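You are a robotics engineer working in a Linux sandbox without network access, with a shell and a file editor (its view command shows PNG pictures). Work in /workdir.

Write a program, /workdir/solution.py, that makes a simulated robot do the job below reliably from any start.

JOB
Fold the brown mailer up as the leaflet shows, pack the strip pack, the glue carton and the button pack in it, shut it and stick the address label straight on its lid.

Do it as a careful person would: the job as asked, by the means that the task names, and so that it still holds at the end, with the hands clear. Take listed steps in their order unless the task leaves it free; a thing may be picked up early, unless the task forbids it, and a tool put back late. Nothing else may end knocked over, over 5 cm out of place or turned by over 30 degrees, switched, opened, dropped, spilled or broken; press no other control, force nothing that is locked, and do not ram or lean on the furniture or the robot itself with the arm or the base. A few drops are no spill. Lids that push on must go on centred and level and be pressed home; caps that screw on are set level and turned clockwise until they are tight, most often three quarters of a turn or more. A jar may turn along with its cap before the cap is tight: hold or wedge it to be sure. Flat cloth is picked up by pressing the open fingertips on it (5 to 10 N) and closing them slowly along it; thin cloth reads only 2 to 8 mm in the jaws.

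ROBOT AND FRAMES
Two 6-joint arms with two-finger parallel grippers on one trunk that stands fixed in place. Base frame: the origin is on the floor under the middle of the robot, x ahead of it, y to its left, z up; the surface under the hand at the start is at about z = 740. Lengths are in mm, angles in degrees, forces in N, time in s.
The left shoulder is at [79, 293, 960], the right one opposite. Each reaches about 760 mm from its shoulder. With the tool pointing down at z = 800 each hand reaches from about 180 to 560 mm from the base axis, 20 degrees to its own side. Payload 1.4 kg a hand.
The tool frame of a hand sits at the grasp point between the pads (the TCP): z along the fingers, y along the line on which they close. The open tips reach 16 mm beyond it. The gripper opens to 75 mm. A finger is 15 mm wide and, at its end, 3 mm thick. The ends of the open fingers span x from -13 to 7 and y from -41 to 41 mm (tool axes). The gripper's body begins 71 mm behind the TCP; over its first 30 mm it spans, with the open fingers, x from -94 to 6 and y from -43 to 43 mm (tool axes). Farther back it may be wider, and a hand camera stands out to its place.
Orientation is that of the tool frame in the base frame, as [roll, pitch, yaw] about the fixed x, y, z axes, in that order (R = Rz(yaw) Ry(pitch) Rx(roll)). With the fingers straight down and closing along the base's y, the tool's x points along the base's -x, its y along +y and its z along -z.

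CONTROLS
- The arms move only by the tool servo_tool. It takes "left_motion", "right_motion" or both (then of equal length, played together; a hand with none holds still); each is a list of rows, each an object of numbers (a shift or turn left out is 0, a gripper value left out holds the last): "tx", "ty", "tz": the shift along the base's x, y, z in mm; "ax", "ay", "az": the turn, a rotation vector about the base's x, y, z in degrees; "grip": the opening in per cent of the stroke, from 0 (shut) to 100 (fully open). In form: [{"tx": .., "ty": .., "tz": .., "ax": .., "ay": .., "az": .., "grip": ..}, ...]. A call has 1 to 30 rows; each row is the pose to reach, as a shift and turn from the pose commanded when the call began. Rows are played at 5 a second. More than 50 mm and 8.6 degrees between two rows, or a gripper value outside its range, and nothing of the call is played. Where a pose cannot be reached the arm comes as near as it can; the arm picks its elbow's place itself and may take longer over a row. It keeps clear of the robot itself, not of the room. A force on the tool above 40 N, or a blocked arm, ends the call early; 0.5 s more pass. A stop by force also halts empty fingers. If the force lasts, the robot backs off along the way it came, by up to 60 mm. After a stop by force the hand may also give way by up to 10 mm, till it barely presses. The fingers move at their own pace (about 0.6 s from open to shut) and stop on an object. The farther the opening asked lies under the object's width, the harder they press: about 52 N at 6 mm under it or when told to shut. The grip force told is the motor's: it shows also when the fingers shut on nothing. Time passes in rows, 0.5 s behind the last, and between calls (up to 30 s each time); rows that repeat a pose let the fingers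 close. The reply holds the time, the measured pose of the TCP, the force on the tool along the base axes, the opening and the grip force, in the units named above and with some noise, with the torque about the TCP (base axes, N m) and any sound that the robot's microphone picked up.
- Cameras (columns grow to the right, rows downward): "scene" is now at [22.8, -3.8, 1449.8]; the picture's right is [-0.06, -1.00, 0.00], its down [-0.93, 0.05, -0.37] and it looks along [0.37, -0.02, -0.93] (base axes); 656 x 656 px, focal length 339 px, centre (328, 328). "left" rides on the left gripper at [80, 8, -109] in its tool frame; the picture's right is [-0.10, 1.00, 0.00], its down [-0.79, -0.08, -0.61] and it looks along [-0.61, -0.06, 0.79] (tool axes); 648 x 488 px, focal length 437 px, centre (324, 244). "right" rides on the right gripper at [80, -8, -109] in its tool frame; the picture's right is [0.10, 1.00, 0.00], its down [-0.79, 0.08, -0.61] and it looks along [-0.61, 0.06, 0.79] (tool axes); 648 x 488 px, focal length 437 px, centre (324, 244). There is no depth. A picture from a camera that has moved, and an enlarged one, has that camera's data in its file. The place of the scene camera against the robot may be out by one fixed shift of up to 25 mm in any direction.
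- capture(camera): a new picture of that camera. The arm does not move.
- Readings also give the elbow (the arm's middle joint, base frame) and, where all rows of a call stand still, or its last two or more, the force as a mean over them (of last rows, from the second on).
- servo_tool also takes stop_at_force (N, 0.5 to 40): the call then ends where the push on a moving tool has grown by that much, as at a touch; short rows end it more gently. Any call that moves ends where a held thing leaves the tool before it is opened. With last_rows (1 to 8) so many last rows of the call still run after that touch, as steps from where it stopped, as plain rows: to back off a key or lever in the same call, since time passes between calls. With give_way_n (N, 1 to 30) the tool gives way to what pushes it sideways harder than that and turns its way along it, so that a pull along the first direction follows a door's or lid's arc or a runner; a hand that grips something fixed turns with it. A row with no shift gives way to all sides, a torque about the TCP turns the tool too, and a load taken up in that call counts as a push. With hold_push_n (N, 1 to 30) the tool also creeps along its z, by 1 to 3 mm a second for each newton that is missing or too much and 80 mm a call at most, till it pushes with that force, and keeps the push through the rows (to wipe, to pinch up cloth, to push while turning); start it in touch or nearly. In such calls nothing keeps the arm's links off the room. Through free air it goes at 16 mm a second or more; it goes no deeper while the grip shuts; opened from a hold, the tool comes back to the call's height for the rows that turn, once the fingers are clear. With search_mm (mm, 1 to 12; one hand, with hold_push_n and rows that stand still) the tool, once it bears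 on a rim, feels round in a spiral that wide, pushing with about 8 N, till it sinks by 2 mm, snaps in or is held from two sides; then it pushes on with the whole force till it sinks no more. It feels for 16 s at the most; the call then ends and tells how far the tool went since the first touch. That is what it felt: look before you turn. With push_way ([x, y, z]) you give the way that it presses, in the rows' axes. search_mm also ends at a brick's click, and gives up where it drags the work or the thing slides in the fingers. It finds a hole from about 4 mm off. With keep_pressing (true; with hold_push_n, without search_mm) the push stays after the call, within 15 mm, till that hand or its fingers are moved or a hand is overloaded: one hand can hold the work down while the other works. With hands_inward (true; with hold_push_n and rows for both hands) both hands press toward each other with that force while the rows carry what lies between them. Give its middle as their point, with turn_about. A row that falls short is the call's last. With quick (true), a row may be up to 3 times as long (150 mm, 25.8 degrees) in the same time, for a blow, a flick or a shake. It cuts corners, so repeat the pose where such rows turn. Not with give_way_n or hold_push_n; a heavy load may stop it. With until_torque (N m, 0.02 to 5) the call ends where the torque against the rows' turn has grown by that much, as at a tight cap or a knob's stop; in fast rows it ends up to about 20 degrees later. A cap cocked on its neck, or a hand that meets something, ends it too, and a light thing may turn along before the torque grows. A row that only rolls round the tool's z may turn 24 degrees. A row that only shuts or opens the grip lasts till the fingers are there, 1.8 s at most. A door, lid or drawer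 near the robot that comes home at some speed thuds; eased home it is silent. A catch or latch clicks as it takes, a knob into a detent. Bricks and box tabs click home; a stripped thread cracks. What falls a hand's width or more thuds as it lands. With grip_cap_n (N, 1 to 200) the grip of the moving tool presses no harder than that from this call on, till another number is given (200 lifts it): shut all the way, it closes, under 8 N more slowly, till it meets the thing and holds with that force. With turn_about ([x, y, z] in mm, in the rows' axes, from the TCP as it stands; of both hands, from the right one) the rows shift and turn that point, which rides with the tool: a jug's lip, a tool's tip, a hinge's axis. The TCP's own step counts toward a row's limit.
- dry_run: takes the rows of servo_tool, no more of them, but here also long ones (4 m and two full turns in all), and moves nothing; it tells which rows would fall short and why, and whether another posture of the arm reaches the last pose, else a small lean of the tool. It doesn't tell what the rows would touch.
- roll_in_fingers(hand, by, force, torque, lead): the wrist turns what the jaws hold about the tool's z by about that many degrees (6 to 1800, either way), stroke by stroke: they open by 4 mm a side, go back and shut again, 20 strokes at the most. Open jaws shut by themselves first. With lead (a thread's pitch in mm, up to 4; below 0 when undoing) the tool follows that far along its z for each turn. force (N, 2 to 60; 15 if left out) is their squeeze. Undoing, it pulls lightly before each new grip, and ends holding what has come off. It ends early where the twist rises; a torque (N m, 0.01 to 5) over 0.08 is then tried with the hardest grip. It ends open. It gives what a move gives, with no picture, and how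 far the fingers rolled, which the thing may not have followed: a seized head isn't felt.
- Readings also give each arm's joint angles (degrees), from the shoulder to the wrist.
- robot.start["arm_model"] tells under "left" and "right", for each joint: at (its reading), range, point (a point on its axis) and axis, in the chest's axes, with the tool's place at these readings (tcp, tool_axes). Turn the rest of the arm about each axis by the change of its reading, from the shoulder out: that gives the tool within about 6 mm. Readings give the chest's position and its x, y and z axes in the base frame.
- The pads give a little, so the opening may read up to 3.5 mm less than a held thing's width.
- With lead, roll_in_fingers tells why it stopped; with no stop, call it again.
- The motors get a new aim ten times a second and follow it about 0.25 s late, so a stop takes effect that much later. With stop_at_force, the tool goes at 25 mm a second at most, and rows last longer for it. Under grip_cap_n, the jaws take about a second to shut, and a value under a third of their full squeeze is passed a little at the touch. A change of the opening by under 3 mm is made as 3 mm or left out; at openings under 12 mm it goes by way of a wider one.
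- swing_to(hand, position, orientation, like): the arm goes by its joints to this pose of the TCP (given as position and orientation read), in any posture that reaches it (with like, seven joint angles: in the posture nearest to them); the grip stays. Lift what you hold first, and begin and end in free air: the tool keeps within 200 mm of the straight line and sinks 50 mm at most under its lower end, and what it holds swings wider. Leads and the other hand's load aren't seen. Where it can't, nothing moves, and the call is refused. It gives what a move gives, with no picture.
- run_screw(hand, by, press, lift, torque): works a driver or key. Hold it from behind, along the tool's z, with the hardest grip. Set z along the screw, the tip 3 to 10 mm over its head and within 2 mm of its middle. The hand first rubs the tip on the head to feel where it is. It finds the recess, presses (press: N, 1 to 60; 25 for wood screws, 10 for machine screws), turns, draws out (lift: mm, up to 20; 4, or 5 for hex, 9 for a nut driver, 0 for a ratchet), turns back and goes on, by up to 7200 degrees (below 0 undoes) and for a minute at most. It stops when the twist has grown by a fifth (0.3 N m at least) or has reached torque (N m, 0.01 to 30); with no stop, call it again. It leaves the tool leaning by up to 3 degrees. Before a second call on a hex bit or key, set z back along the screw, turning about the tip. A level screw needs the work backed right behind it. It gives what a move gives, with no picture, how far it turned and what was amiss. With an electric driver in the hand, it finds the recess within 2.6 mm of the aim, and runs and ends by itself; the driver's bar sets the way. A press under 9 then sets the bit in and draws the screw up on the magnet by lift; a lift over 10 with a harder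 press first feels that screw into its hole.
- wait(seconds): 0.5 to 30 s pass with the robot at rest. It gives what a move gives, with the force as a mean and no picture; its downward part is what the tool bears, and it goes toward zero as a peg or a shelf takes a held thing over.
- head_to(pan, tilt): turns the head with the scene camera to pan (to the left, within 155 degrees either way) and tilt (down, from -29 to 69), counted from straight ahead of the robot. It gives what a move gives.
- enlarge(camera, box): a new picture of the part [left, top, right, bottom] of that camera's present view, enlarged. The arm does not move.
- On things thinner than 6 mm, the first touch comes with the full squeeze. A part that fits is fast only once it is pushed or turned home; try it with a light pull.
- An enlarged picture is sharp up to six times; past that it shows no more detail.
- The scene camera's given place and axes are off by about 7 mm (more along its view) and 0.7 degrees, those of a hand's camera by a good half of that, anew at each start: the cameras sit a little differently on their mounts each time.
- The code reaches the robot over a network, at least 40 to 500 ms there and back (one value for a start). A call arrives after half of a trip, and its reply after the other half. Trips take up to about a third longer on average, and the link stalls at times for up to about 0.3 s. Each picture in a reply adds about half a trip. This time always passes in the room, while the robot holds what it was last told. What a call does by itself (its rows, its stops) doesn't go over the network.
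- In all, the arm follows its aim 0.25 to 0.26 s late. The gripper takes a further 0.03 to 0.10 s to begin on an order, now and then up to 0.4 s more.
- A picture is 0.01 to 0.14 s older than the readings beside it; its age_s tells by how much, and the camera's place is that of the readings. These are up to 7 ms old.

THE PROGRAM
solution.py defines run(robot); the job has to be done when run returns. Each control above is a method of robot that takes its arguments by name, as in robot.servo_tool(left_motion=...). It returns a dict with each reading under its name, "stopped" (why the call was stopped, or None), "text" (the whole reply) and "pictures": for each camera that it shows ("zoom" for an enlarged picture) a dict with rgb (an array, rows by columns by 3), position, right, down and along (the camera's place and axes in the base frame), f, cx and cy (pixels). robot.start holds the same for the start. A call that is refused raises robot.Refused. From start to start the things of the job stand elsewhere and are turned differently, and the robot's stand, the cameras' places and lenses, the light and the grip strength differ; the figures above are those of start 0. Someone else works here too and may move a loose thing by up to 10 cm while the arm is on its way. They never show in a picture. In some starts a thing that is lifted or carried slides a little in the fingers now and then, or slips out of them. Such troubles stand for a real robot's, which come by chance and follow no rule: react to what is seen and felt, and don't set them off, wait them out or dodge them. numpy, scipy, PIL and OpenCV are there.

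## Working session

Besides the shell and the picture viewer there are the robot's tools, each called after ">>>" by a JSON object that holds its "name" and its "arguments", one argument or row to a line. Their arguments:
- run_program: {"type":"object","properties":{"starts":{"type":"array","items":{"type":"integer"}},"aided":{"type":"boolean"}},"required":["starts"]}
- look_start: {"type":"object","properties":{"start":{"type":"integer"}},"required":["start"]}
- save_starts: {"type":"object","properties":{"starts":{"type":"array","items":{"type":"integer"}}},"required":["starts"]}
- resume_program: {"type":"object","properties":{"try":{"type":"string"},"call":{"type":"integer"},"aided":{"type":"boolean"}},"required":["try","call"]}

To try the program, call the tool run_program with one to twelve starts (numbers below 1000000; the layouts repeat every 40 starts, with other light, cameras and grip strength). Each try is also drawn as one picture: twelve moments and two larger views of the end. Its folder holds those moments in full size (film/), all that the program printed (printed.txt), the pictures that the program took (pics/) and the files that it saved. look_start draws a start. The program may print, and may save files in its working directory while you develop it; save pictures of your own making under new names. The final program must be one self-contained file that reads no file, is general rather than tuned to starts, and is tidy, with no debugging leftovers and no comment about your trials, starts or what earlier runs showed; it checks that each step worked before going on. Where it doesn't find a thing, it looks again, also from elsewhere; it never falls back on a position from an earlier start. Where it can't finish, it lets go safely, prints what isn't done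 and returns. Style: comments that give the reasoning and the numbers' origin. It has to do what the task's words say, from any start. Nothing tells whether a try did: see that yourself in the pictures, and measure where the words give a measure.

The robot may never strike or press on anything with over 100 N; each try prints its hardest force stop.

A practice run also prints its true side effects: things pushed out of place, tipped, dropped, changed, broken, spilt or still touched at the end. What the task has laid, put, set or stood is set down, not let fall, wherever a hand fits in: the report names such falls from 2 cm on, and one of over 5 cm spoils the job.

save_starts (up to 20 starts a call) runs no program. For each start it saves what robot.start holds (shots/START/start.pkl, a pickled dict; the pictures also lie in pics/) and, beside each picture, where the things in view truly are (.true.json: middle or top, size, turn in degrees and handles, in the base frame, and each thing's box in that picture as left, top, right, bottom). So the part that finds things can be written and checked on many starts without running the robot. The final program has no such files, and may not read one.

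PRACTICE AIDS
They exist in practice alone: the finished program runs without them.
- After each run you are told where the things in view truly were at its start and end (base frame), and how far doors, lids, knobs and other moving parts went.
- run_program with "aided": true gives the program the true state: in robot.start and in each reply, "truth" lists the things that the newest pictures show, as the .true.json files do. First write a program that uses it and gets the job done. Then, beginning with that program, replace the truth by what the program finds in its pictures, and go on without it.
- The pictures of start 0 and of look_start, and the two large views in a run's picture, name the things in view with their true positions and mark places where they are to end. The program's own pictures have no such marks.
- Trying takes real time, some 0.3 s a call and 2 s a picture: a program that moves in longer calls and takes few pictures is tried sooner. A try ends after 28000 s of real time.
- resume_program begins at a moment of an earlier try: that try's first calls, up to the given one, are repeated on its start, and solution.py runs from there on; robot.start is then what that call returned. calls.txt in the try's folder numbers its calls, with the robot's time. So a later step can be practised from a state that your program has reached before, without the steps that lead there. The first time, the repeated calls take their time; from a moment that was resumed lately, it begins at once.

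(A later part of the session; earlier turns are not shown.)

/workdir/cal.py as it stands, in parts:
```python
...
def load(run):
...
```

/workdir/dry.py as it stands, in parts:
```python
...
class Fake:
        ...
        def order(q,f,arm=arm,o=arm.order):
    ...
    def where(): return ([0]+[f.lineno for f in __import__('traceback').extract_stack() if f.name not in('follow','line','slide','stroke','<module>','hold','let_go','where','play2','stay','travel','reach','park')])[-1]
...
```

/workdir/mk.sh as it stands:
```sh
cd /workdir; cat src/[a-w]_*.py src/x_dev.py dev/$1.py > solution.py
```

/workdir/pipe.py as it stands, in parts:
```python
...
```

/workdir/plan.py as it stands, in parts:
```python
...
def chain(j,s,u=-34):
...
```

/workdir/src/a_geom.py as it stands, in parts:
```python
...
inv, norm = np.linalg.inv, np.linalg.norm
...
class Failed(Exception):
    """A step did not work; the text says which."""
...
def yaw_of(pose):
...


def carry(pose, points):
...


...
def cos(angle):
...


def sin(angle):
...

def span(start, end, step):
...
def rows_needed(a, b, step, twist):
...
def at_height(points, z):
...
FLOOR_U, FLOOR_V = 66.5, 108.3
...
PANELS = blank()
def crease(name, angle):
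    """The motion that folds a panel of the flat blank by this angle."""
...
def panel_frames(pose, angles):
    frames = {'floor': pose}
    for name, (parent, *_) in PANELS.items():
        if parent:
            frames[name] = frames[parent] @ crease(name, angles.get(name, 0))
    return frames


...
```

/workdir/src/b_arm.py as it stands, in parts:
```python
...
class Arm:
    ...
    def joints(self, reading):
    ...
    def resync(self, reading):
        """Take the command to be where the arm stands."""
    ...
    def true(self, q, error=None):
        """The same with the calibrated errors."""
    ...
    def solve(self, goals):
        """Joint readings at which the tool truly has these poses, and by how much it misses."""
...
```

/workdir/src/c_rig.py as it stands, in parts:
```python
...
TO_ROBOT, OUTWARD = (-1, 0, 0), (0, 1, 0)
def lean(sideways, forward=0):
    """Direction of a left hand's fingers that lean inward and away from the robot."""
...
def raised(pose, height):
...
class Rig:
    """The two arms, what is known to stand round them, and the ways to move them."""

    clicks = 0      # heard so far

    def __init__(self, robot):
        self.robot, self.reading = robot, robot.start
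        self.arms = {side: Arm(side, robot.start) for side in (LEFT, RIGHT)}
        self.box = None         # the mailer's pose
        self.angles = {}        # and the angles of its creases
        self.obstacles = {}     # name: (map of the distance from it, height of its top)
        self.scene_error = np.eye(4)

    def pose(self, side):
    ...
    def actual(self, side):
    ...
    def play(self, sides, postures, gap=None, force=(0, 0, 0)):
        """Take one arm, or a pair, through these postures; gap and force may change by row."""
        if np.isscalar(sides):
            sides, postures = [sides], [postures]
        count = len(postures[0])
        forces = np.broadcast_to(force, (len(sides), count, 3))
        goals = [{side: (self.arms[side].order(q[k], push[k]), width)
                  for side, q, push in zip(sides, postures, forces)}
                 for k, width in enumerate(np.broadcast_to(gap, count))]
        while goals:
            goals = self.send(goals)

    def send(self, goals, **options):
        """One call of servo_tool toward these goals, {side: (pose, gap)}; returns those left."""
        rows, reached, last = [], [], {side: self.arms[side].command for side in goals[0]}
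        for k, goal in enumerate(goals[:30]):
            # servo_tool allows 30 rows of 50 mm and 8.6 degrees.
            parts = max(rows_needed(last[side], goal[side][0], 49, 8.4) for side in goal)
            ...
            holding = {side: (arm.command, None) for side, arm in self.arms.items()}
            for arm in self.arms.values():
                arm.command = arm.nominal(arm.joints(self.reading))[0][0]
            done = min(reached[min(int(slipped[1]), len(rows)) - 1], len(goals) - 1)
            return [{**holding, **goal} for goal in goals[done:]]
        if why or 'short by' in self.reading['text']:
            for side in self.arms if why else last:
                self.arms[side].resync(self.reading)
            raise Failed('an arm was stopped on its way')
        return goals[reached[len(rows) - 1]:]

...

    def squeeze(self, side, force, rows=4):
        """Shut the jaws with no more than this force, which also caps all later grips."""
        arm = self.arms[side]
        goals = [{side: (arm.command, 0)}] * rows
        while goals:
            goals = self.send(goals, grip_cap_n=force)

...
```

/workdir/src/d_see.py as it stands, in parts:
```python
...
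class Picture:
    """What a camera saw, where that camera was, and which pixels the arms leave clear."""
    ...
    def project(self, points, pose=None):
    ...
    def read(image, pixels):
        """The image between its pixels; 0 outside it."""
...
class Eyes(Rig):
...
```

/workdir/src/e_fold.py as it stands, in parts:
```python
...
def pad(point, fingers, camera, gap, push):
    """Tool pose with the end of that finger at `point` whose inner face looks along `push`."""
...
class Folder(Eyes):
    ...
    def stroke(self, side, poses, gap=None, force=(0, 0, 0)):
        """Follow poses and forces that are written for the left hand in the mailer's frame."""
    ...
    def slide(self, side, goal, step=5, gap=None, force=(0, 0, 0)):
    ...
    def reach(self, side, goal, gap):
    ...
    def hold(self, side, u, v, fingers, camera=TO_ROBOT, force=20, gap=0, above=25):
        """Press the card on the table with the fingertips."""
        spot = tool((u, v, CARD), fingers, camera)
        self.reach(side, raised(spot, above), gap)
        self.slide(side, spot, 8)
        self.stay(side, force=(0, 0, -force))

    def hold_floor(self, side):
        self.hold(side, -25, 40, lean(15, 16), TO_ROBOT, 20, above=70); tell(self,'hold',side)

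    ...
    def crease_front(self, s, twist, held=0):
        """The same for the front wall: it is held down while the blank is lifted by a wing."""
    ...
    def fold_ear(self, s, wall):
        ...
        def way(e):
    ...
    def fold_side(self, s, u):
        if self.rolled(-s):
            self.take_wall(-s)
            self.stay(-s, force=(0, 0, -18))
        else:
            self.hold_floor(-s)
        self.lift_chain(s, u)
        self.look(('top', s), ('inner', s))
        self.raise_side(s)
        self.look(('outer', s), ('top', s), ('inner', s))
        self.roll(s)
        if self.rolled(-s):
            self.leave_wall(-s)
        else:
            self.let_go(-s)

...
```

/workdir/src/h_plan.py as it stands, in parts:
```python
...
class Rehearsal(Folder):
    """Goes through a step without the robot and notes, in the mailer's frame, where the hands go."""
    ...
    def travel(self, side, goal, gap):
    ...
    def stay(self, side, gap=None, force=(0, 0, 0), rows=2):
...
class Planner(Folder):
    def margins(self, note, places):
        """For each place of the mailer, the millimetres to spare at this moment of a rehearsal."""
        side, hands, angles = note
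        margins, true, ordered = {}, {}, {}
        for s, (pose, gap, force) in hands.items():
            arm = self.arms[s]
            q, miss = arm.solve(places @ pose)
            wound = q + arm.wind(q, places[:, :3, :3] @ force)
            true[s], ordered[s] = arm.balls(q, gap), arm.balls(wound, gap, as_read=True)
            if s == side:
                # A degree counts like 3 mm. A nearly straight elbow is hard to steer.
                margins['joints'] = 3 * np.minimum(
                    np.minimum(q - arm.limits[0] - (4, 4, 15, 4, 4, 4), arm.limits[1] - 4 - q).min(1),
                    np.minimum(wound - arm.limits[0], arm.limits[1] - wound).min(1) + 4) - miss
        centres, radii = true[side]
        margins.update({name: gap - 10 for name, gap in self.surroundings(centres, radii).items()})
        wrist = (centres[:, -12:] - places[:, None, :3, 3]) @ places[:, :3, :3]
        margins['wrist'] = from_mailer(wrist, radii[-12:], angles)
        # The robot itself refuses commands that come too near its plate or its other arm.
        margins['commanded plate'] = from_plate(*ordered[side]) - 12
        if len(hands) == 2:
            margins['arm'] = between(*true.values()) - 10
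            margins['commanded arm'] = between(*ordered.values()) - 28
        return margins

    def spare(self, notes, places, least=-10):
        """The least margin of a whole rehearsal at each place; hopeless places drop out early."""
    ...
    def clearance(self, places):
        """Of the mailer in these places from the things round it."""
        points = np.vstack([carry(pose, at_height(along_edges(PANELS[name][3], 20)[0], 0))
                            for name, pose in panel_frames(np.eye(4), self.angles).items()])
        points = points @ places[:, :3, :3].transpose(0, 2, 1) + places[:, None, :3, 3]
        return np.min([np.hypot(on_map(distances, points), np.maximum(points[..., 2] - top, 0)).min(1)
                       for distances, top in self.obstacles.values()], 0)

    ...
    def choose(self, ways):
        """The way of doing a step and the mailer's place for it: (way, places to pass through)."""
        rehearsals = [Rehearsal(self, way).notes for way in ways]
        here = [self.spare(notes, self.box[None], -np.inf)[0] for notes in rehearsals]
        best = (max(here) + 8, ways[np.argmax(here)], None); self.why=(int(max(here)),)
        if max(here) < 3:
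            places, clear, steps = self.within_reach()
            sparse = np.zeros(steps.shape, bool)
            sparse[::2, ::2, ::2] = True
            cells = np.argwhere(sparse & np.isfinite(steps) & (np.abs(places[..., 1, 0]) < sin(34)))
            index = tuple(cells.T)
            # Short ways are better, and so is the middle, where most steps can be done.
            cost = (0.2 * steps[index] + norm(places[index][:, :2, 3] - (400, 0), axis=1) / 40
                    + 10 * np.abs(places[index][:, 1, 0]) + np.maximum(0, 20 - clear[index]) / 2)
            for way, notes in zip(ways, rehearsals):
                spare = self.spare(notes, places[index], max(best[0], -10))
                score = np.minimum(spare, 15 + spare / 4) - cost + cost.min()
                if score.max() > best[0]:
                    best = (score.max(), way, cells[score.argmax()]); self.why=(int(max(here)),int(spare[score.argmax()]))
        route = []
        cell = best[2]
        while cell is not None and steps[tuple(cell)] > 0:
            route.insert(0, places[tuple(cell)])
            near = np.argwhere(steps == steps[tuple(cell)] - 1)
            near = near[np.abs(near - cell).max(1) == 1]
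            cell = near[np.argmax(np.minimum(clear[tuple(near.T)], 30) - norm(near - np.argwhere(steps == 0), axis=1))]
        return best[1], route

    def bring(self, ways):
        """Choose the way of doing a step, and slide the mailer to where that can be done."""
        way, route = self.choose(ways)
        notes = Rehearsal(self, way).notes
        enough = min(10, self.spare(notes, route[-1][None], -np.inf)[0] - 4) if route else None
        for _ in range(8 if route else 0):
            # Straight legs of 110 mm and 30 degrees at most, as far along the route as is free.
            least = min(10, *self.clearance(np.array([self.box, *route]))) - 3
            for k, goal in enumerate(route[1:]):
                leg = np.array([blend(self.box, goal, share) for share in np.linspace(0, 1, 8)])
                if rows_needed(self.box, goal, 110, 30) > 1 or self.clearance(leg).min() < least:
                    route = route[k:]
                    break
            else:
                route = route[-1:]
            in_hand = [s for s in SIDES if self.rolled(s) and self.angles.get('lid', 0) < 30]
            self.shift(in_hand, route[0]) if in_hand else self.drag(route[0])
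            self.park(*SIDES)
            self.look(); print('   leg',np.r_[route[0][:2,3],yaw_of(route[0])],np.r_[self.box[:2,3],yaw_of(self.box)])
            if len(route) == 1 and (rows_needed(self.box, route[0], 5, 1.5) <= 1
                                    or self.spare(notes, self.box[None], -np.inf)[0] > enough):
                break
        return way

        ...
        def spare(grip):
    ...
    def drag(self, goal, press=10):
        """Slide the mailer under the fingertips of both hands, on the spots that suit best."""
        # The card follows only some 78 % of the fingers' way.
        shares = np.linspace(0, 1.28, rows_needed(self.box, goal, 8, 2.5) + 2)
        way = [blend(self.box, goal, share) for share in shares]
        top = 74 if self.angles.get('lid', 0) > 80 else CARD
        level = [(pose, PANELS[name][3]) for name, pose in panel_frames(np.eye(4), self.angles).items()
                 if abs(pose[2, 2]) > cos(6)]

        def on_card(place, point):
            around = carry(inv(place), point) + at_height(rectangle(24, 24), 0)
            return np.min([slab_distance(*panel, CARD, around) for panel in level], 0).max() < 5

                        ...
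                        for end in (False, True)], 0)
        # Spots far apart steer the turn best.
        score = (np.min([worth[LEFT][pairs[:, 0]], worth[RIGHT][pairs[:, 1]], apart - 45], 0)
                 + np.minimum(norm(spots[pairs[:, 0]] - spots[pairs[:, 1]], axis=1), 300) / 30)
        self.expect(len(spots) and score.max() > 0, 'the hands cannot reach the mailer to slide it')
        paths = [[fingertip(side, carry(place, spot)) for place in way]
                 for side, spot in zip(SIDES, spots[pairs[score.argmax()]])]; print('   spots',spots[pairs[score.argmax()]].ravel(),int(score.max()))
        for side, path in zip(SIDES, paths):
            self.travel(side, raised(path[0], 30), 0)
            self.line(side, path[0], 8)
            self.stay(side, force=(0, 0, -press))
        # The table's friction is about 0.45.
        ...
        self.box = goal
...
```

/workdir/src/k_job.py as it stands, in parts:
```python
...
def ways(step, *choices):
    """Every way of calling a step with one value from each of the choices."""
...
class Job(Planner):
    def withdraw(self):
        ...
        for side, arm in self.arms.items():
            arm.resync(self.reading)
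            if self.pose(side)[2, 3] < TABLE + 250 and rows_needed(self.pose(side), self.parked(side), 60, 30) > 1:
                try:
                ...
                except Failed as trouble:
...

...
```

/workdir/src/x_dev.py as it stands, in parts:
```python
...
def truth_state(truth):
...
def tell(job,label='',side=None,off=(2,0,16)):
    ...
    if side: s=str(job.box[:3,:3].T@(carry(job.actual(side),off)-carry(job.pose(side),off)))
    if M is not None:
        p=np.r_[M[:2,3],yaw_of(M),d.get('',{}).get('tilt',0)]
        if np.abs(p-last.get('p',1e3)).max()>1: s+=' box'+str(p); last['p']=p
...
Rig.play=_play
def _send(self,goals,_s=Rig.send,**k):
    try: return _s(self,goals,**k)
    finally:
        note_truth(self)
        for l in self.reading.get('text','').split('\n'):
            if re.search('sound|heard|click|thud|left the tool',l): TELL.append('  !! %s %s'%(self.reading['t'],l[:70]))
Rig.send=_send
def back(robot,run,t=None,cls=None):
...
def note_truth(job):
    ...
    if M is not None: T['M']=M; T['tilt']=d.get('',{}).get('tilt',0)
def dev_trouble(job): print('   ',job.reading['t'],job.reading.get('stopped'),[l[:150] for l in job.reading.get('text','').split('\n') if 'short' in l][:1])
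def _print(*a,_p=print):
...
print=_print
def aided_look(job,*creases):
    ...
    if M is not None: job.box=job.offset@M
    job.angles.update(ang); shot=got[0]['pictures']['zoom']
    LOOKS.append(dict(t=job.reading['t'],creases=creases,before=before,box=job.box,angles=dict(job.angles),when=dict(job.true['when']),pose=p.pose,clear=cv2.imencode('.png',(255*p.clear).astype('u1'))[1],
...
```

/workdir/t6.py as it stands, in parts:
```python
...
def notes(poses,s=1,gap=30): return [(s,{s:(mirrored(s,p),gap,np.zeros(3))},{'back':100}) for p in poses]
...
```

```bash
cd /workdir && grep -n "725.8 Fold" -A6 runs/071_start10/tell.txt | cut -c1-150; grep -n "279.3 Fold" -A7 runs/071_start10/tell.txt | cut -c1-150; grep -n "471.4 Fold" -A12 runs/071_start1/tell.txt | cut -c1-150; awk '$2>720 && $2<745' runs/071_start10/calls.txt | tr '\n' ';'; cat > rp.py <<'E'
__name__='x'; import sys; exec(open('/workdir/pipe.py').read())
def at(run,t):
    J=back(Fake(),run,t); J.actual=J.pose; J.gap=lambda s:3; J.look=lambda *a:None; return J
E
python3 - <<'E'
exec(open('/workdir/rp.py').read())
J=at('071_start10',727.5)
print(J.box[:2,3],yaw_of(J.box),J.angles)
import traceback
try: J.fold_ear(-1,'back')
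except Failed: traceback.print_exc()
E
```

```text
102:== 725.8 Folding ('back ear', -1) (-1, 'back') (-10, 36)
103-733 hold [-5.3  1.4 -2.6] box[501.4 -30.   -1.8   0. ] lid=-0
104-Folding ('back ear', -1): the right arm cannot reach its work
105-    733.4 None []
106-   741 [348.9 132.  -56.6] Rbe=-12 front=63 Lfe=67 Rfe=-8 
107-   spots [-30.  220.    2.8   0.  -60.    2.8] 5
108-Folding ('back ear', -1): the right arm has no free way
17:== 279.3 Folding front (1, (10, -28), 0) (32,)
18-291 hold [-9.4 -7.4 -6.5] box[380.  -60.4  -6.4   0. ] Rout=1 back=3
19-299 under [-0.3 -2.3  3.9] lid=-4
20-304 tip [-5.9 -2.8  0.1]
21-308 down [-3.2 -0.9  1.3]
22-310 free [-0.7 -1.2  3.6] box[380.  -60.4  -6.4   5. ] back=6
23-   324 [383.4 -47.2  -2.6] back=8 front=0 
24-== 323.6 Folding front (1, (10, -28), 0) (40,)
33:== 471.4 Folding back (1, (10, -28), 20, 4) (-15, 18)
34-481 hold [-12.6  -7.9  -5.6] box[ 383.4 -118.4   -9.9    0. ] back=14 Lout=0
35-Folding back: the left arm cannot reach its work
36-    487.3 None []
37-   502 [ 344.3 -130.8   -7.6] back=13 
38-== 502.2 Folding back (1, (10, -28), 20, 4) (18,)
39-Folding back: an arm was stopped on its way
40-    531.9 stopped in row 8 (right hand): the force on the tool passed its limit at 47 N (the readings are from after the stop); the commanded pose 
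41-   541 [ 337.8 -129.    -8.7] back=11 
42-== 540.9 Folding back (1, (10, -28), 20, 4) (13,)
43-569 hold [-15.7 -10.3  -4.6] box[ 341.6 -129.    -8.7    0. ] back=12
44-578 under [-1.9  0.1  3.5] lid=-2
45-583 up [ -7.    4.3 -11.5] Lwin=6 back=99 lid=4
288 722.8 s servo_tool;289 725.8 s servo_tool;290 725.9 s enlarge;291 729.6 s servo_tool;292 732.0 s servo_tool;293 733.4 s servo_tool;294 734.8 s servo_tool;295 736.6 s servo_tool;296 739.6 s servo_tool;297 740.6 s servo_tool;298 740.7 s enlarge;[504.3 -25.1] -1.5502006806215431 {'back': 71.5, ('back ear', -1): -12.2, ('outer', -1): -0.0, 'front': 70.7, ('top', -1): 0.9, 'lid': -0.4, ('back ear', 1): 82.4, ('outer', 1): 0.0, ('wing', -1): 0.2, ('inner', -1): 0.1, ('inner', 1): 0.0, ('top', 1): -0.0, ('front ear', 1): 84.7, ('wing', 1): 0.1, ('front ear', -1): -11.1, 'tuck': 0.2}Traceback (most recent call last):
  File "<stdin>", line 5, in <module>
  File "<string>", line 997, in fold_ear
  File "<string>", line 853, in reach
  File "<string>", line 498, in travel
sol.Failed: the right arm cannot reach its work
```

```bash
cd /workdir && cat > lk.py <<'E'
exec(open('/workdir/rp.py').read())
import glob
def looks(run):
    L=pickle.load(open(glob.glob('runs/%s*/looks.pkl'%run)[0],'rb'))
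    for l in L:
        l['shot']['rgb']=cv2.imdecode(l['shot']['rgb'],-1); l['clear']=cv2.imdecode(l['clear'],-1).astype('f')/255
    return L
def pic(l):
    p=Picture(l['shot']); p.pose=l['pose']; p.clear=l['clear']; return p
def overlay(l,box=None,angles=None,size=440,lines=True):
    p=pic(l); im=l['shot']['rgb'].copy()
    if lines:
      for n,F in panel_frames(l['box'] if box is None else box,l['angles'] if angles is None else angles).items():
        cv2.polylines(im,[((p.project(carry(F,at_height(PANELS[n][3],1.4)))-.5)*8).astype('i4')],True,(0,255,255),1,cv2.LINE_AA,3)
    k=size/max(im.shape); im=cv2.resize(im,None,fx=k,fy=k,interpolation=cv2.INTER_AREA); o=np.zeros((size,size,3),'u1'); o[:im.shape[0],:im.shape[1]]=im; return o
def sheet(ims,n=3):
    ims=list(ims); ims+=[0*ims[0]]*(-len(ims)%n); cv2.imwrite('v/m.png',np.vstack([np.hstack(ims[k:k+n]) for k in range(0,len(ims),n)])[...,::-1])
E
python3 - <<'E'
exec(open('/workdir/lk.py').read())
for r in('071_start36','071_start1','071_start10'): print([(int(l['t']),l['tilt']) for l in looks(r)][:9])
L=looks('071_start10'); g=lambda t:min(L,key=lambda l:abs(l['t']-t))
sheet([overlay(g(279)),overlay(g(452),lines=False),overlay(g(592),lines=False),overlay(g(699),lines=False),overlay(g(1004)),overlay(g(1094),lines=False)])
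E
```

```text
[(159, 0), (223, 6), (270, 16), (311, 0), (355, 17), (448, 0), (491, 0), (533, 0), (568, 0)]
[(134, 0), (195, 0), (235, 0), (279, 15), (323, 8), (366, 12), (452, 0), (486, 0), (514, 0)]
[(134, 0), (195, 0), (235, 0), (279, 15), (323, 8), (366, 12), (452, 0), (486, 0), (514, 0)]
```

View /workdir/v/m.png

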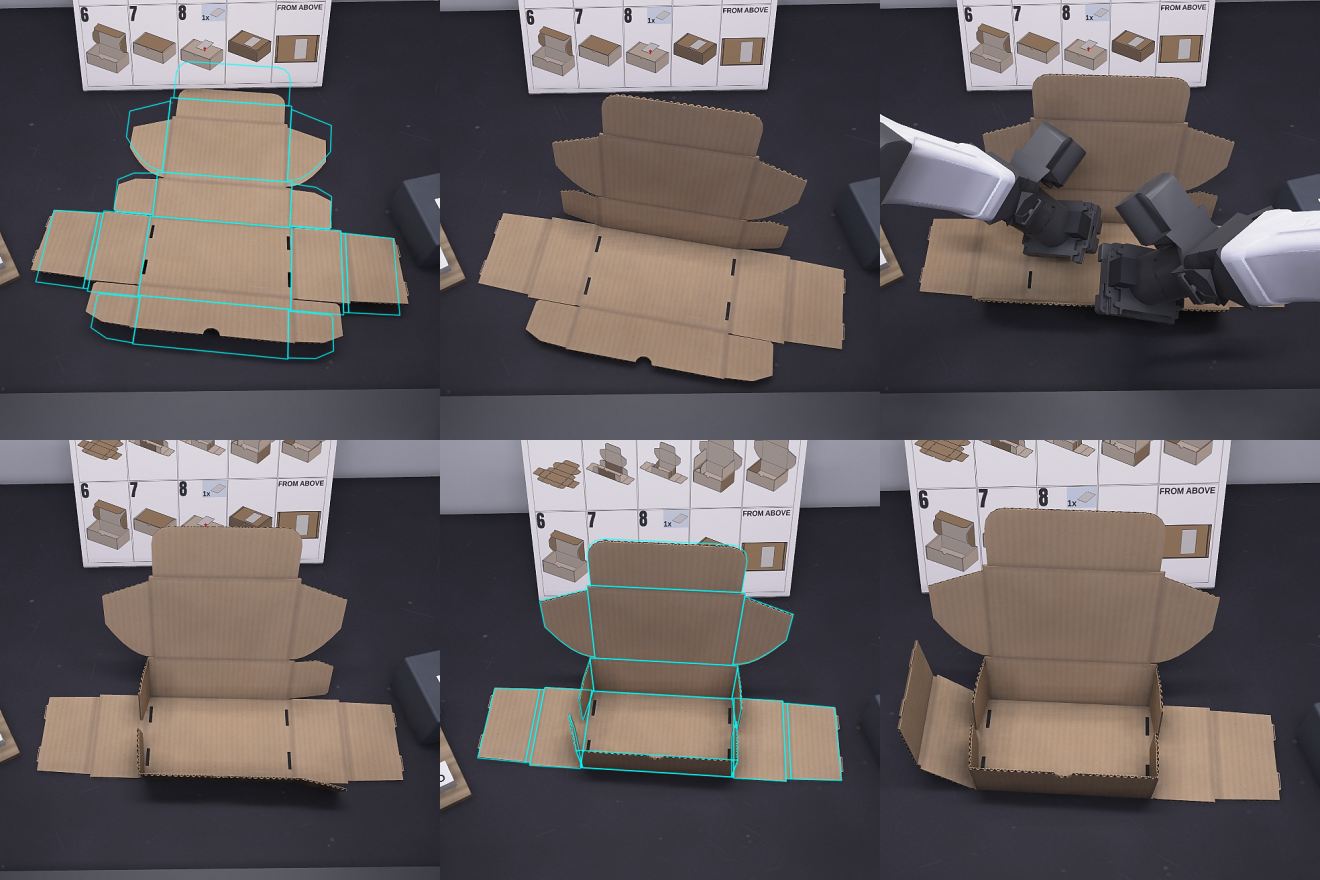

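```bash
cd /workdir
python3 - <<'E'
exec(open('/workdir/rp.py').read())
J=at('071_start10',727.5)
R=Rehearsal(J,lambda r:r.fold_ear(-1,'back'))
for n in R.notes[2:6]:
    s,h,a=n; q,m=J.arms[s].solve([J.box@h[s][0]]); print(s,q,m,{k:int(v[0]) for k,v in J.margins(n,J.box[None]).items()})
print(J.arms[-1].limits)
E
```

```text
1 [[29.9 53.3 78.3 27.9 84.7 34.1]] [0.] {'joints': 168, 'plate': 182, 'leaflet': 160, 'board': 173, 'feeder': 304, 'wrist': 84, 'commanded plate': 179}
1 [[29.9 54.2 78.6 26.7 84.7 34.1]] [0.] {'joints': 171, 'plate': 183, 'leaflet': 160, 'board': 170, 'feeder': 304, 'wrist': 77, 'commanded plate': 153}
-1 [[-6.3 80.  26.5 64.9 42.  10.3]] [11.6] {'joints': 16, 'plate': 209, 'leaflet': 37, 'board': 483, 'feeder': 54, 'wrist': 118, 'commanded plate': 195, 'arm': 216, 'commanded arm': 241}
-1 [[-3.8 83.9 23.9 61.1 42.3 13.7]] [10.] {'joints': 10, 'plate': 205, 'leaflet': 28, 'board': 462, 'feeder': 53, 'wrist': 92, 'commanded plate': 191, 'arm': 198, 'commanded arm': 224}
[[-148.  -88.    2.  -88.    2. -118.]
 [ 173.  118.  175.   88.  178.  118.]]
```

```bash
cd /workdir && python3 - <<'E'
exec(open('/workdir/rp.py').read())
J=at('071_start10',727.5)
R=Rehearsal(J,lambda r:r.fold_ear(-1,'back'))
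s,h,a=R.notes[4]; A=J.arms[s]; t=A.true; k=[0]
def tr(q,e=None):
    k[0]+=1
    if k[0]<14 or k[0]>27: print(q)
    return t(q,e)
A.true=tr; print(A.solve([J.box@h[s][0]]))
E
```

```text
[[-8.1 35.  90.  50.  90.   0. ]]
[[-7.8 56.4 60.  60.  60.3  4.2]]
[[-6.6 78.1 30.4 65.7 42.   7.9]]
[[-6.3 88.8  8.4 74.8 41.9  9.8]]
[[-6.3 80.3 25.7 64.7 42.  10.7]]
[[-6.3 91.   5.  76.7 42.  10. ]]
[[-6.3 80.1 26.4 64.9 42.  10.3]]
[[-6.3 90.7  5.  76.5 42.  10. ]]
[[-6.3 80.  26.4 64.9 42.  10.3]]
[[-6.3 90.7  5.  76.4 42.  10. ]]
[[-6.3 80.  26.5 64.9 42.  10.3]]
[[-6.3 90.7  5.  76.4 42.  10. ]]
[[-6.3 80.  26.5 64.9 42.  10.3]]
[[-6.3 90.7  5.  76.4 42.  10. ]]
[[-6.3 80.  26.5 64.9 42.  10.3]]
[[-6.3 90.7  5.  76.4 42.  10. ]]
(array([[-6.3, 80. , 26.5, 64.9, 42. , 10.3]]), array([11.6]))
```

```bash
cd /workdir && cp src/e_fold.py v/e_fold_071.py && python3 - <<'E'
import re
def sub(p,a,b,n=1):
    s=open(p).read(); assert a in s,(p,a); open(p,'w').write(s.replace(a,b) if n==0 else s.replace(a,b,n))
def cut(p,a,b,new):
    s=open(p).read(); i=s.index(a); j=s.index(b,i); open(p,'w').write(s[:i]+new+s[j:])
open('ed.py','w').write('''def sub(p,a,b,n=1):
    p='/workdir/src/'+p; s=open(p).read(); assert a in s,(p,a); open(p,'w').write(s.replace(a,b) if n==0 else s.replace(a,b,n))
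def cut(p,a,b,new):
    p='/workdir/src/'+p; s=open(p).read(); i=s.index(a); j=s.index(b,i+1) if b else len(s); open(p,'w').write(s[:i]+new+s[j:])
''')
exec(open('ed.py').read())
sub('a_geom.py',"    frames = {'floor': pose}\n","    # With its back crease bent a little the blank may rest on its lid, the floor tilted up.\n    frames = {'floor': pose @ crease('back', -angles.get('tilt', 0))}\n")
sub('c_rig.py',"    clicks = 0      # heard so far\n","    clicks = 0      # heard so far\n    holder = None   # (side, force) of a hand that presses the mailer on the table\n")
sub('c_rig.py',"""                 for k, width in enumerate(np.broadcast_to(gap, count))]
""","""                 for k, width in enumerate(np.broadcast_to(gap, count))]
        if self.holder and self.holder[0] in sides:
            self.holder = None
        if self.holder:
            # The table's friction alone does not hold the card: the holder pushes back as well.
            side, down = self.holder
            for goal, push in zip(goals, forces[0]):
                goal[side] = (self.arms[side].order(self.arms[side].aim, (*-0.7 * push[:2], -down)), None)
""")
sub('c_rig.py',"            raise Failed('an arm was stopped on its way')","            self.holder = None\n            raise Failed('an arm was stopped on its way')")
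sub('c_rig.py',"""    def squeeze(self""","""    def bear_down(self, side, force):
        self.stay(side, force=(0, 0, -force))
        self.holder = side, force

    def squeeze(self""")
sub('h_plan.py',"""                margins['joints'] = 3 * np.minimum(
                    np.minimum(q - arm.limits[0] - (4, 4, 15, 4, 4, 4), arm.limits[1] - 4 - q).min(1),
                    np.minimum(wound - arm.limits[0], arm.limits[1] - wound).min(1) + 4) - miss
""","""                margins['joints'] = np.where(miss > 1, -10 - miss, 3 * np.minimum(
                    np.minimum(q - arm.limits[0] - (4, 4, 22, 4, 4, 4), arm.limits[1] - 4 - q).min(1),
                    np.minimum(wound - arm.limits[0], arm.limits[1] - wound).min(1) + 4))
""")
sub('h_plan.py',"""                            for name, pose in panel_frames(np.eye(4), self.angles).items()])
        points = points""","""                            for name, pose in panel_frames(np.eye(4), angles).items()])
        points = points""")
sub('h_plan.py','''        """Of the mailer in these places from the things round it."""
''','''        """Of the mailer in these places from the things round it."""
        angles = self.angles if self.angles.get('back', 0) > 45 else {}
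''')
sub('h_plan.py',"""        best = (max(here) + 8, ways[np.argmax(here)], None); self.why=(int(max(here)),)
        if max(here) < 3:
""","""        # The mailer drifts in some steps, so it needs room round it too.
        best = (min(max(here), self.clearance(self.box[None])[0] - 18) + 8, ways[np.argmax(here)], None); self.why=(int(best[0]-8),)
        if best[0] < 11:
""")
sub('h_plan.py',"""                    + 10 * np.abs(places[index][:, 1, 0]) + np.maximum(0, 20 - clear[index]) / 2)
""","""                    + 10 * np.abs(places[index][:, 1, 0]))
""")
sub('h_plan.py',"""                spare = self.spare(notes, places[index], max(best[0], -10))
                score = np.minimum(spare, 15 + spare / 4) - cost + cost.min()
""","""                spare = np.minimum(self.spare(notes, places[index], max(best[0], -10)), clear[index] - 18)
                score = np.minimum(spare, 18 + spare / 10) - cost + cost.min()
""")
sub('h_plan.py',"""(rows_needed(self.box, route[0], 5, 1.5) <= 1
""","""(rows_needed(self.box, route[0], 9, 3) <= 1
""")
sub('h_plan.py',"enough = min(10, self.spare(notes, route[-1][None], -np.inf)[0] - 4)","enough = min(10, self.spare(notes, route[-1][None], -np.inf)[0] - 8)")
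sub('h_plan.py',"""        # The card follows only some 78 % of the fingers' way.
        shares = np.linspace(0, 1.28, rows_needed(self.box, goal, 8, 2.5) + 2)
""","""        # The card follows the fingers only after some 8 mm, and then by nine tenths of their way.
        count = rows_needed(self.box, goal, 8, 2.5)
        shares = np.linspace(0, 1.1 + 1 / count, count + 2)
        self.angles['tilt'] = 0
""")
sub('h_plan.py',"self.travel(side, raised(path[0], 30), 0)","self.travel(side, raised(path[0], 45), 0)")
sub('k_job.py',"            arm.resync(self.reading)\n","")
sub('e_fold.py',"""        self.stay(side, force=(0, 0, -force))

    def hold_floor(self, side):
        self.hold(side, -25, 40, lean(15, 16), TO_ROBOT, 20, above=70)""","""        self.bear_down(side, force)
        self.angles['tilt'] = 0

    def hold_floor(self, side):
        self.hold(side, -25, 40, lean(15, 16), TO_ROBOT, 18, above=70)""")
sub('e_fold.py',"""        self.stay(-s, force=(0, 0, -18))

        def at(v""","""        self.bear_down(-s, 18)

        def at(v""")
s=open('src/x_dev.py').read()
s=s.replace("""def dev_trouble(job): print('   ',job.reading['t'],job.reading.get('stopped'),""","""def dev_trouble(job): print('   ',job.reading['t'],(job.reading.get('stopped') or '')[:75],job.__dict__.get('devi'),""")
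s=s.replace("""def _send(self,goals,_s=Rig.send,**k):
    try:""","""def _send(self,goals,_s=Rig.send,**k):
    od={s:a.ordered for s,a in self.arms.items()}
    try:""").replace("""        note_truth(self)
        for l""","""        note_truth(self)
        if 'left_force' in self.reading: self.devi=[(od[s]-a.joints(self.reading)).round().astype(int).tolist() for s,a in self.arms.items()]+[np.round(self.reading[a.name+'_force']).astype(int).tolist() for a in self.arms.values()]
        for l""")
s=s.replace("""    if M is not None:
        p=np.r_[M[:2,3]""","""    if job.holder: s+=' F%.0f'%norm(job.reading[job.arms[job.holder[0]].name+'_force'])
    if M is not None:
        p=np.r_[M[:2,3]""")
s=s.replace("""    job.angles.update(ang); shot=got""","""    job.angles.update(ang); job.angles['tilt']=job.true['tilt']; shot=got""")
open('src/x_dev.py','w').write(s)
E
cat > dev/f2.py <<'E'
Eyes.look=aided_look
def trial(robot):
    job=back(robot,'071_start36'); s=1; radius=FLOOR_U+139; gap=60
    job.hold(-s,108,35,lean(30,10),(-0.3,1,0),20); tell(job,'hold',-s)
    first=True
    for tilt,P,down,step in [(8,9,2,1.2),(8,9,5,1.2),(14,9,5,1.2),(20,9,5,1.2),(14,6,4,1.2),(14,12,5,1.2),(14,9,5,3),(3,9,5,1.2)]:
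        def at(a,out=0,up=0):
            return pad((FLOOR_U-radius*cos(a)-out,55,radius*sin(a)+up),lean(.5*a,tilt-.6*a),OUTWARD,gap,(1,0,0))
        if first: job.reach(s,at(0,10,25),gap)
        else: job.slide(s,at(0,14,20),8)
        first=False
        job.slide(s,at(0,8),6); job.stay(s,force=(0,0,-down),rows=2)
        def rep():
            M,ang,d=truth_state(job.reading['truth']); p=carry(inv(job.box)@job.actual(s),(2,gap/2,16)); q=carry(inv(job.box)@job.actual(s),(2,-gap/2,16)); p=min(p,q,key=lambda v:v[0])
            return '[u%.1f z%.1f edge%.1f]'%(p[0],p[2],radius*sin(ang.get('back',0)))
        out=rep()
        job.stroke(s,[at(0,0,-1)]*3,force=[(P*k/3,-.3*P*k/3,-down) for k in(1,2,3)]); out+=rep()
        F=lambda a:P*np.array([cos(a),-.3,-sin(a)])+min(a/8,1.5)*np.array([sin(a),0,cos(a)])
        arc=span(0,10,step)[1:]; job.stroke(s,[at(a) for a in arc],force=[F(a) for a in arc]); out+=rep()
        job.stay(s,force=F(10),rows=5); out+=rep()
        job.slide(s,at(6,20,6),8)
        print(tilt,P,down,step,out,np.round(truth_state(job.reading['truth'])[1].get('back'),1)); tell(job,'',s)
    print(TELL[-1])
E
sh mk.sh f2; grep -n " 159.0 s" runs/071_start36/calls.txt
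```

```text
70:70 159.0 s servo_tool
```

>>> {"name": "resume_program", "arguments": {
  "try": "071_start36",
  "call": 70,
  "aided": true
}}

```text
start 36: the program ran to its end; ended at 219 s after 31 calls; force stops 0; side effects: ml box back is still touched; picture: runs/072_start36/film.png
truly, at the start (base frame, mm): brown mailer middle [365.0, -1.0, 741.0], turned -83.0 degrees; strip pack middle [617.0, 342.0, 757.0], turned -90.0 degrees; brown mailer inside top [369.0, 0.0, 743.0], turned -83.0 degrees; glue carton middle [542.0, 343.0, 757.0], turned -90.0 degrees; button pack middle [467.0, 343.0, 757.0], turned -90.0 degrees; address label middle [374.0, -343.0, 815.0], turned -82.0 degrees; brown mailer right front ear middle [280.0, -147.0, 741.0], turned to -0.0 degrees (shut 90.0, open 0.0); brown mailer right outer wall middle [382.0, -145.0, 741.0], turned to 0.0 degrees (shut 90.0, open 0.0); brown mailer front wall middle [263.0, -13.0, 741.0], turned to 0.0 degrees (shut 90.0, open 0.0); brown mailer right wall top middle [387.0, -184.0, 741.0], turned to 0.0 degrees (shut 90.0, open 0.0); brown mailer right inner wall middle [391.0, -223.0, 741.0], turned to 0.0 degrees (shut 90.0, open 0.0); brown mailer right back ear middle [482.0, -123.0, 741.0], turned to 0.0 degrees (shut 90.0, open 0.0); brown mailer back wall middle [467.0, 11.0, 741.0], turned to -0.0 degrees (shut 90.0, open 0.0); brown mailer left front ear middle [248.0, 121.0, 741.0], turned to -0.0 degrees (shut 90.0, open 0.0); label feeder middle [406.0, -338.0, 777.0], turned -82.0 degrees; brown mailer left outer wall middle [348.0, 143.0, 741.0], turned to 0.0 degrees (shut 90.0, open 0.0)
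truly, at the end (base frame, mm): brown mailer middle [365.0, -1.0, 742.0], turned -83.0 degrees; strip pack middle [617.0, 342.0, 757.0], turned -90.0 degrees; brown mailer inside top [369.0, 0.0, 743.0], turned -83.0 degrees; glue carton middle [542.0, 343.0, 757.0], turned -90.0 degrees; brown mailer back wall middle [468.0, 11.0, 741.0], turned to 0.0 degrees (shut 90.0, open 0.0); brown mailer front wall middle [263.0, -13.0, 742.0], turned to 0.5 degrees (shut 90.0, open 0.0); brown mailer left front ear middle [249.0, 121.0, 742.0], turned to -0.1 degrees (shut 90.0, open 0.0); brown mailer right back ear middle [482.0, -123.0, 742.0], turned to 0.1 degrees (shut 90.0, open 0.0); brown mailer lid middle [568.0, 23.0, 742.0], turned to 0.1 degrees (shut 90.0, open 0.0); brown mailer right lid wing middle [584.0, -100.0, 742.0], turned to 0.1 degrees (shut 90.0, open 0.0); brown mailer right outer wall middle [382.0, -145.0, 742.0], turned to 0.2 degrees (shut 90.0, open 0.0); brown mailer left outer wall middle [348.0, 143.0, 742.0], turned to 0.1 degrees (shut 90.0, open 0.0); brown mailer left back ear middle [451.0, 145.0, 742.0], turned to 0.0 degrees (shut 90.0, open 0.0); brown mailer right wall top middle [387.0, -184.0, 742.0], turned to -0.0 degrees (shut 90.0, open 0.0); brown mailer left wall top middle [344.0, 183.0, 742.0], turned to -0.0 degrees (shut 90.0, open 0.0); brown mailer left lid wing middle [555.0, 147.0, 742.0], turned to 0.1 degrees (shut 90.0, open 0.0)
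truly, parts that move: brown mailer right front ear turns from 90 (shut) to 0 (open) degrees: -0 at the start, -0 to -0 on the way, -0 at the end; brown mailer right outer wall turns from 90 (shut) to 0 (open) degrees: 0 at the start, 0 to 0.5 on the way, 0.2 at the end; brown mailer front wall turns from 90 (shut) to 0 (open) degrees: 0 at the start, 0 to 3.2 on the way, 0.5 at the end; brown mailer right wall top turns from 90 (shut) to 0 (open) degrees: 0 at the start, 0 to 0 on the way, -0 at the end; brown mailer right inner wall turns from 90 (shut) to 0 (open) degrees: 0 at the start, 0 to 0 on the way, 0 at the end; brown mailer right back ear turns from 90 (shut) to 0 (open) degrees: 0 at the start, 0 to 0.1 on the way, 0.1 at the end; brown mailer back wall turns from 90 (shut) to 0 (open) degrees: -0 at the start, -0 to 7.4 on the way, 0 at the end; brown mailer left front ear turns from 90 (shut) to 0 (open) degrees: -0 at the start, -0.1 to -0 on the way, -0.1 at the end
8 9 2 1.2 [u-148.0 z2.3 edge-0.0][u-137.6 z2.1 edge0.0][u-135.0 z32.5 edge25.0][u-135.3 z32.9 edge25.4] 0.0
8 9 5 1.2 [u-147.7 z1.9 edge0.0][u-138.8 z2.0 edge0.0][u-134.9 z32.3 edge26.1][u-135.2 z33.2 edge26.5] 0.0
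14 9 5 1.2 [u-149.5 z2.3 edge0.0][u-142.9 z2.1 edge0.0][u-135.0 z31.8 edge25.0][u-135.3 z31.8 edge25.0] 0.0
FAILED Failed('an arm was stopped on its way') [1634, 864, 464, 458, 1546, 417, 1552, 451]
None ['left_force: [0.7, 0.2, 2.9]', 'left_joint angles: [64.4, 25.7, 0.0, 120.6, 27.0, 102.8, -21.0]', "left hand out of reach, approached as far as the arm can: row 5 (row 5: the arm would meet the robot's body; short by 7.0 mm and 1.0 degrees)", 'right_force: [-3.4, -1.5, 22.5]', 'right_joint angles: [29.3, 47.8, 0.0, 92.1, 15.4, 63.4, -43.8]', "left joints allow a turn about the tool's z of: [0.0, -140.0]", "right joints allow a turn about the tool's z of: [170.0, -70.0]"]
cpu 3
```

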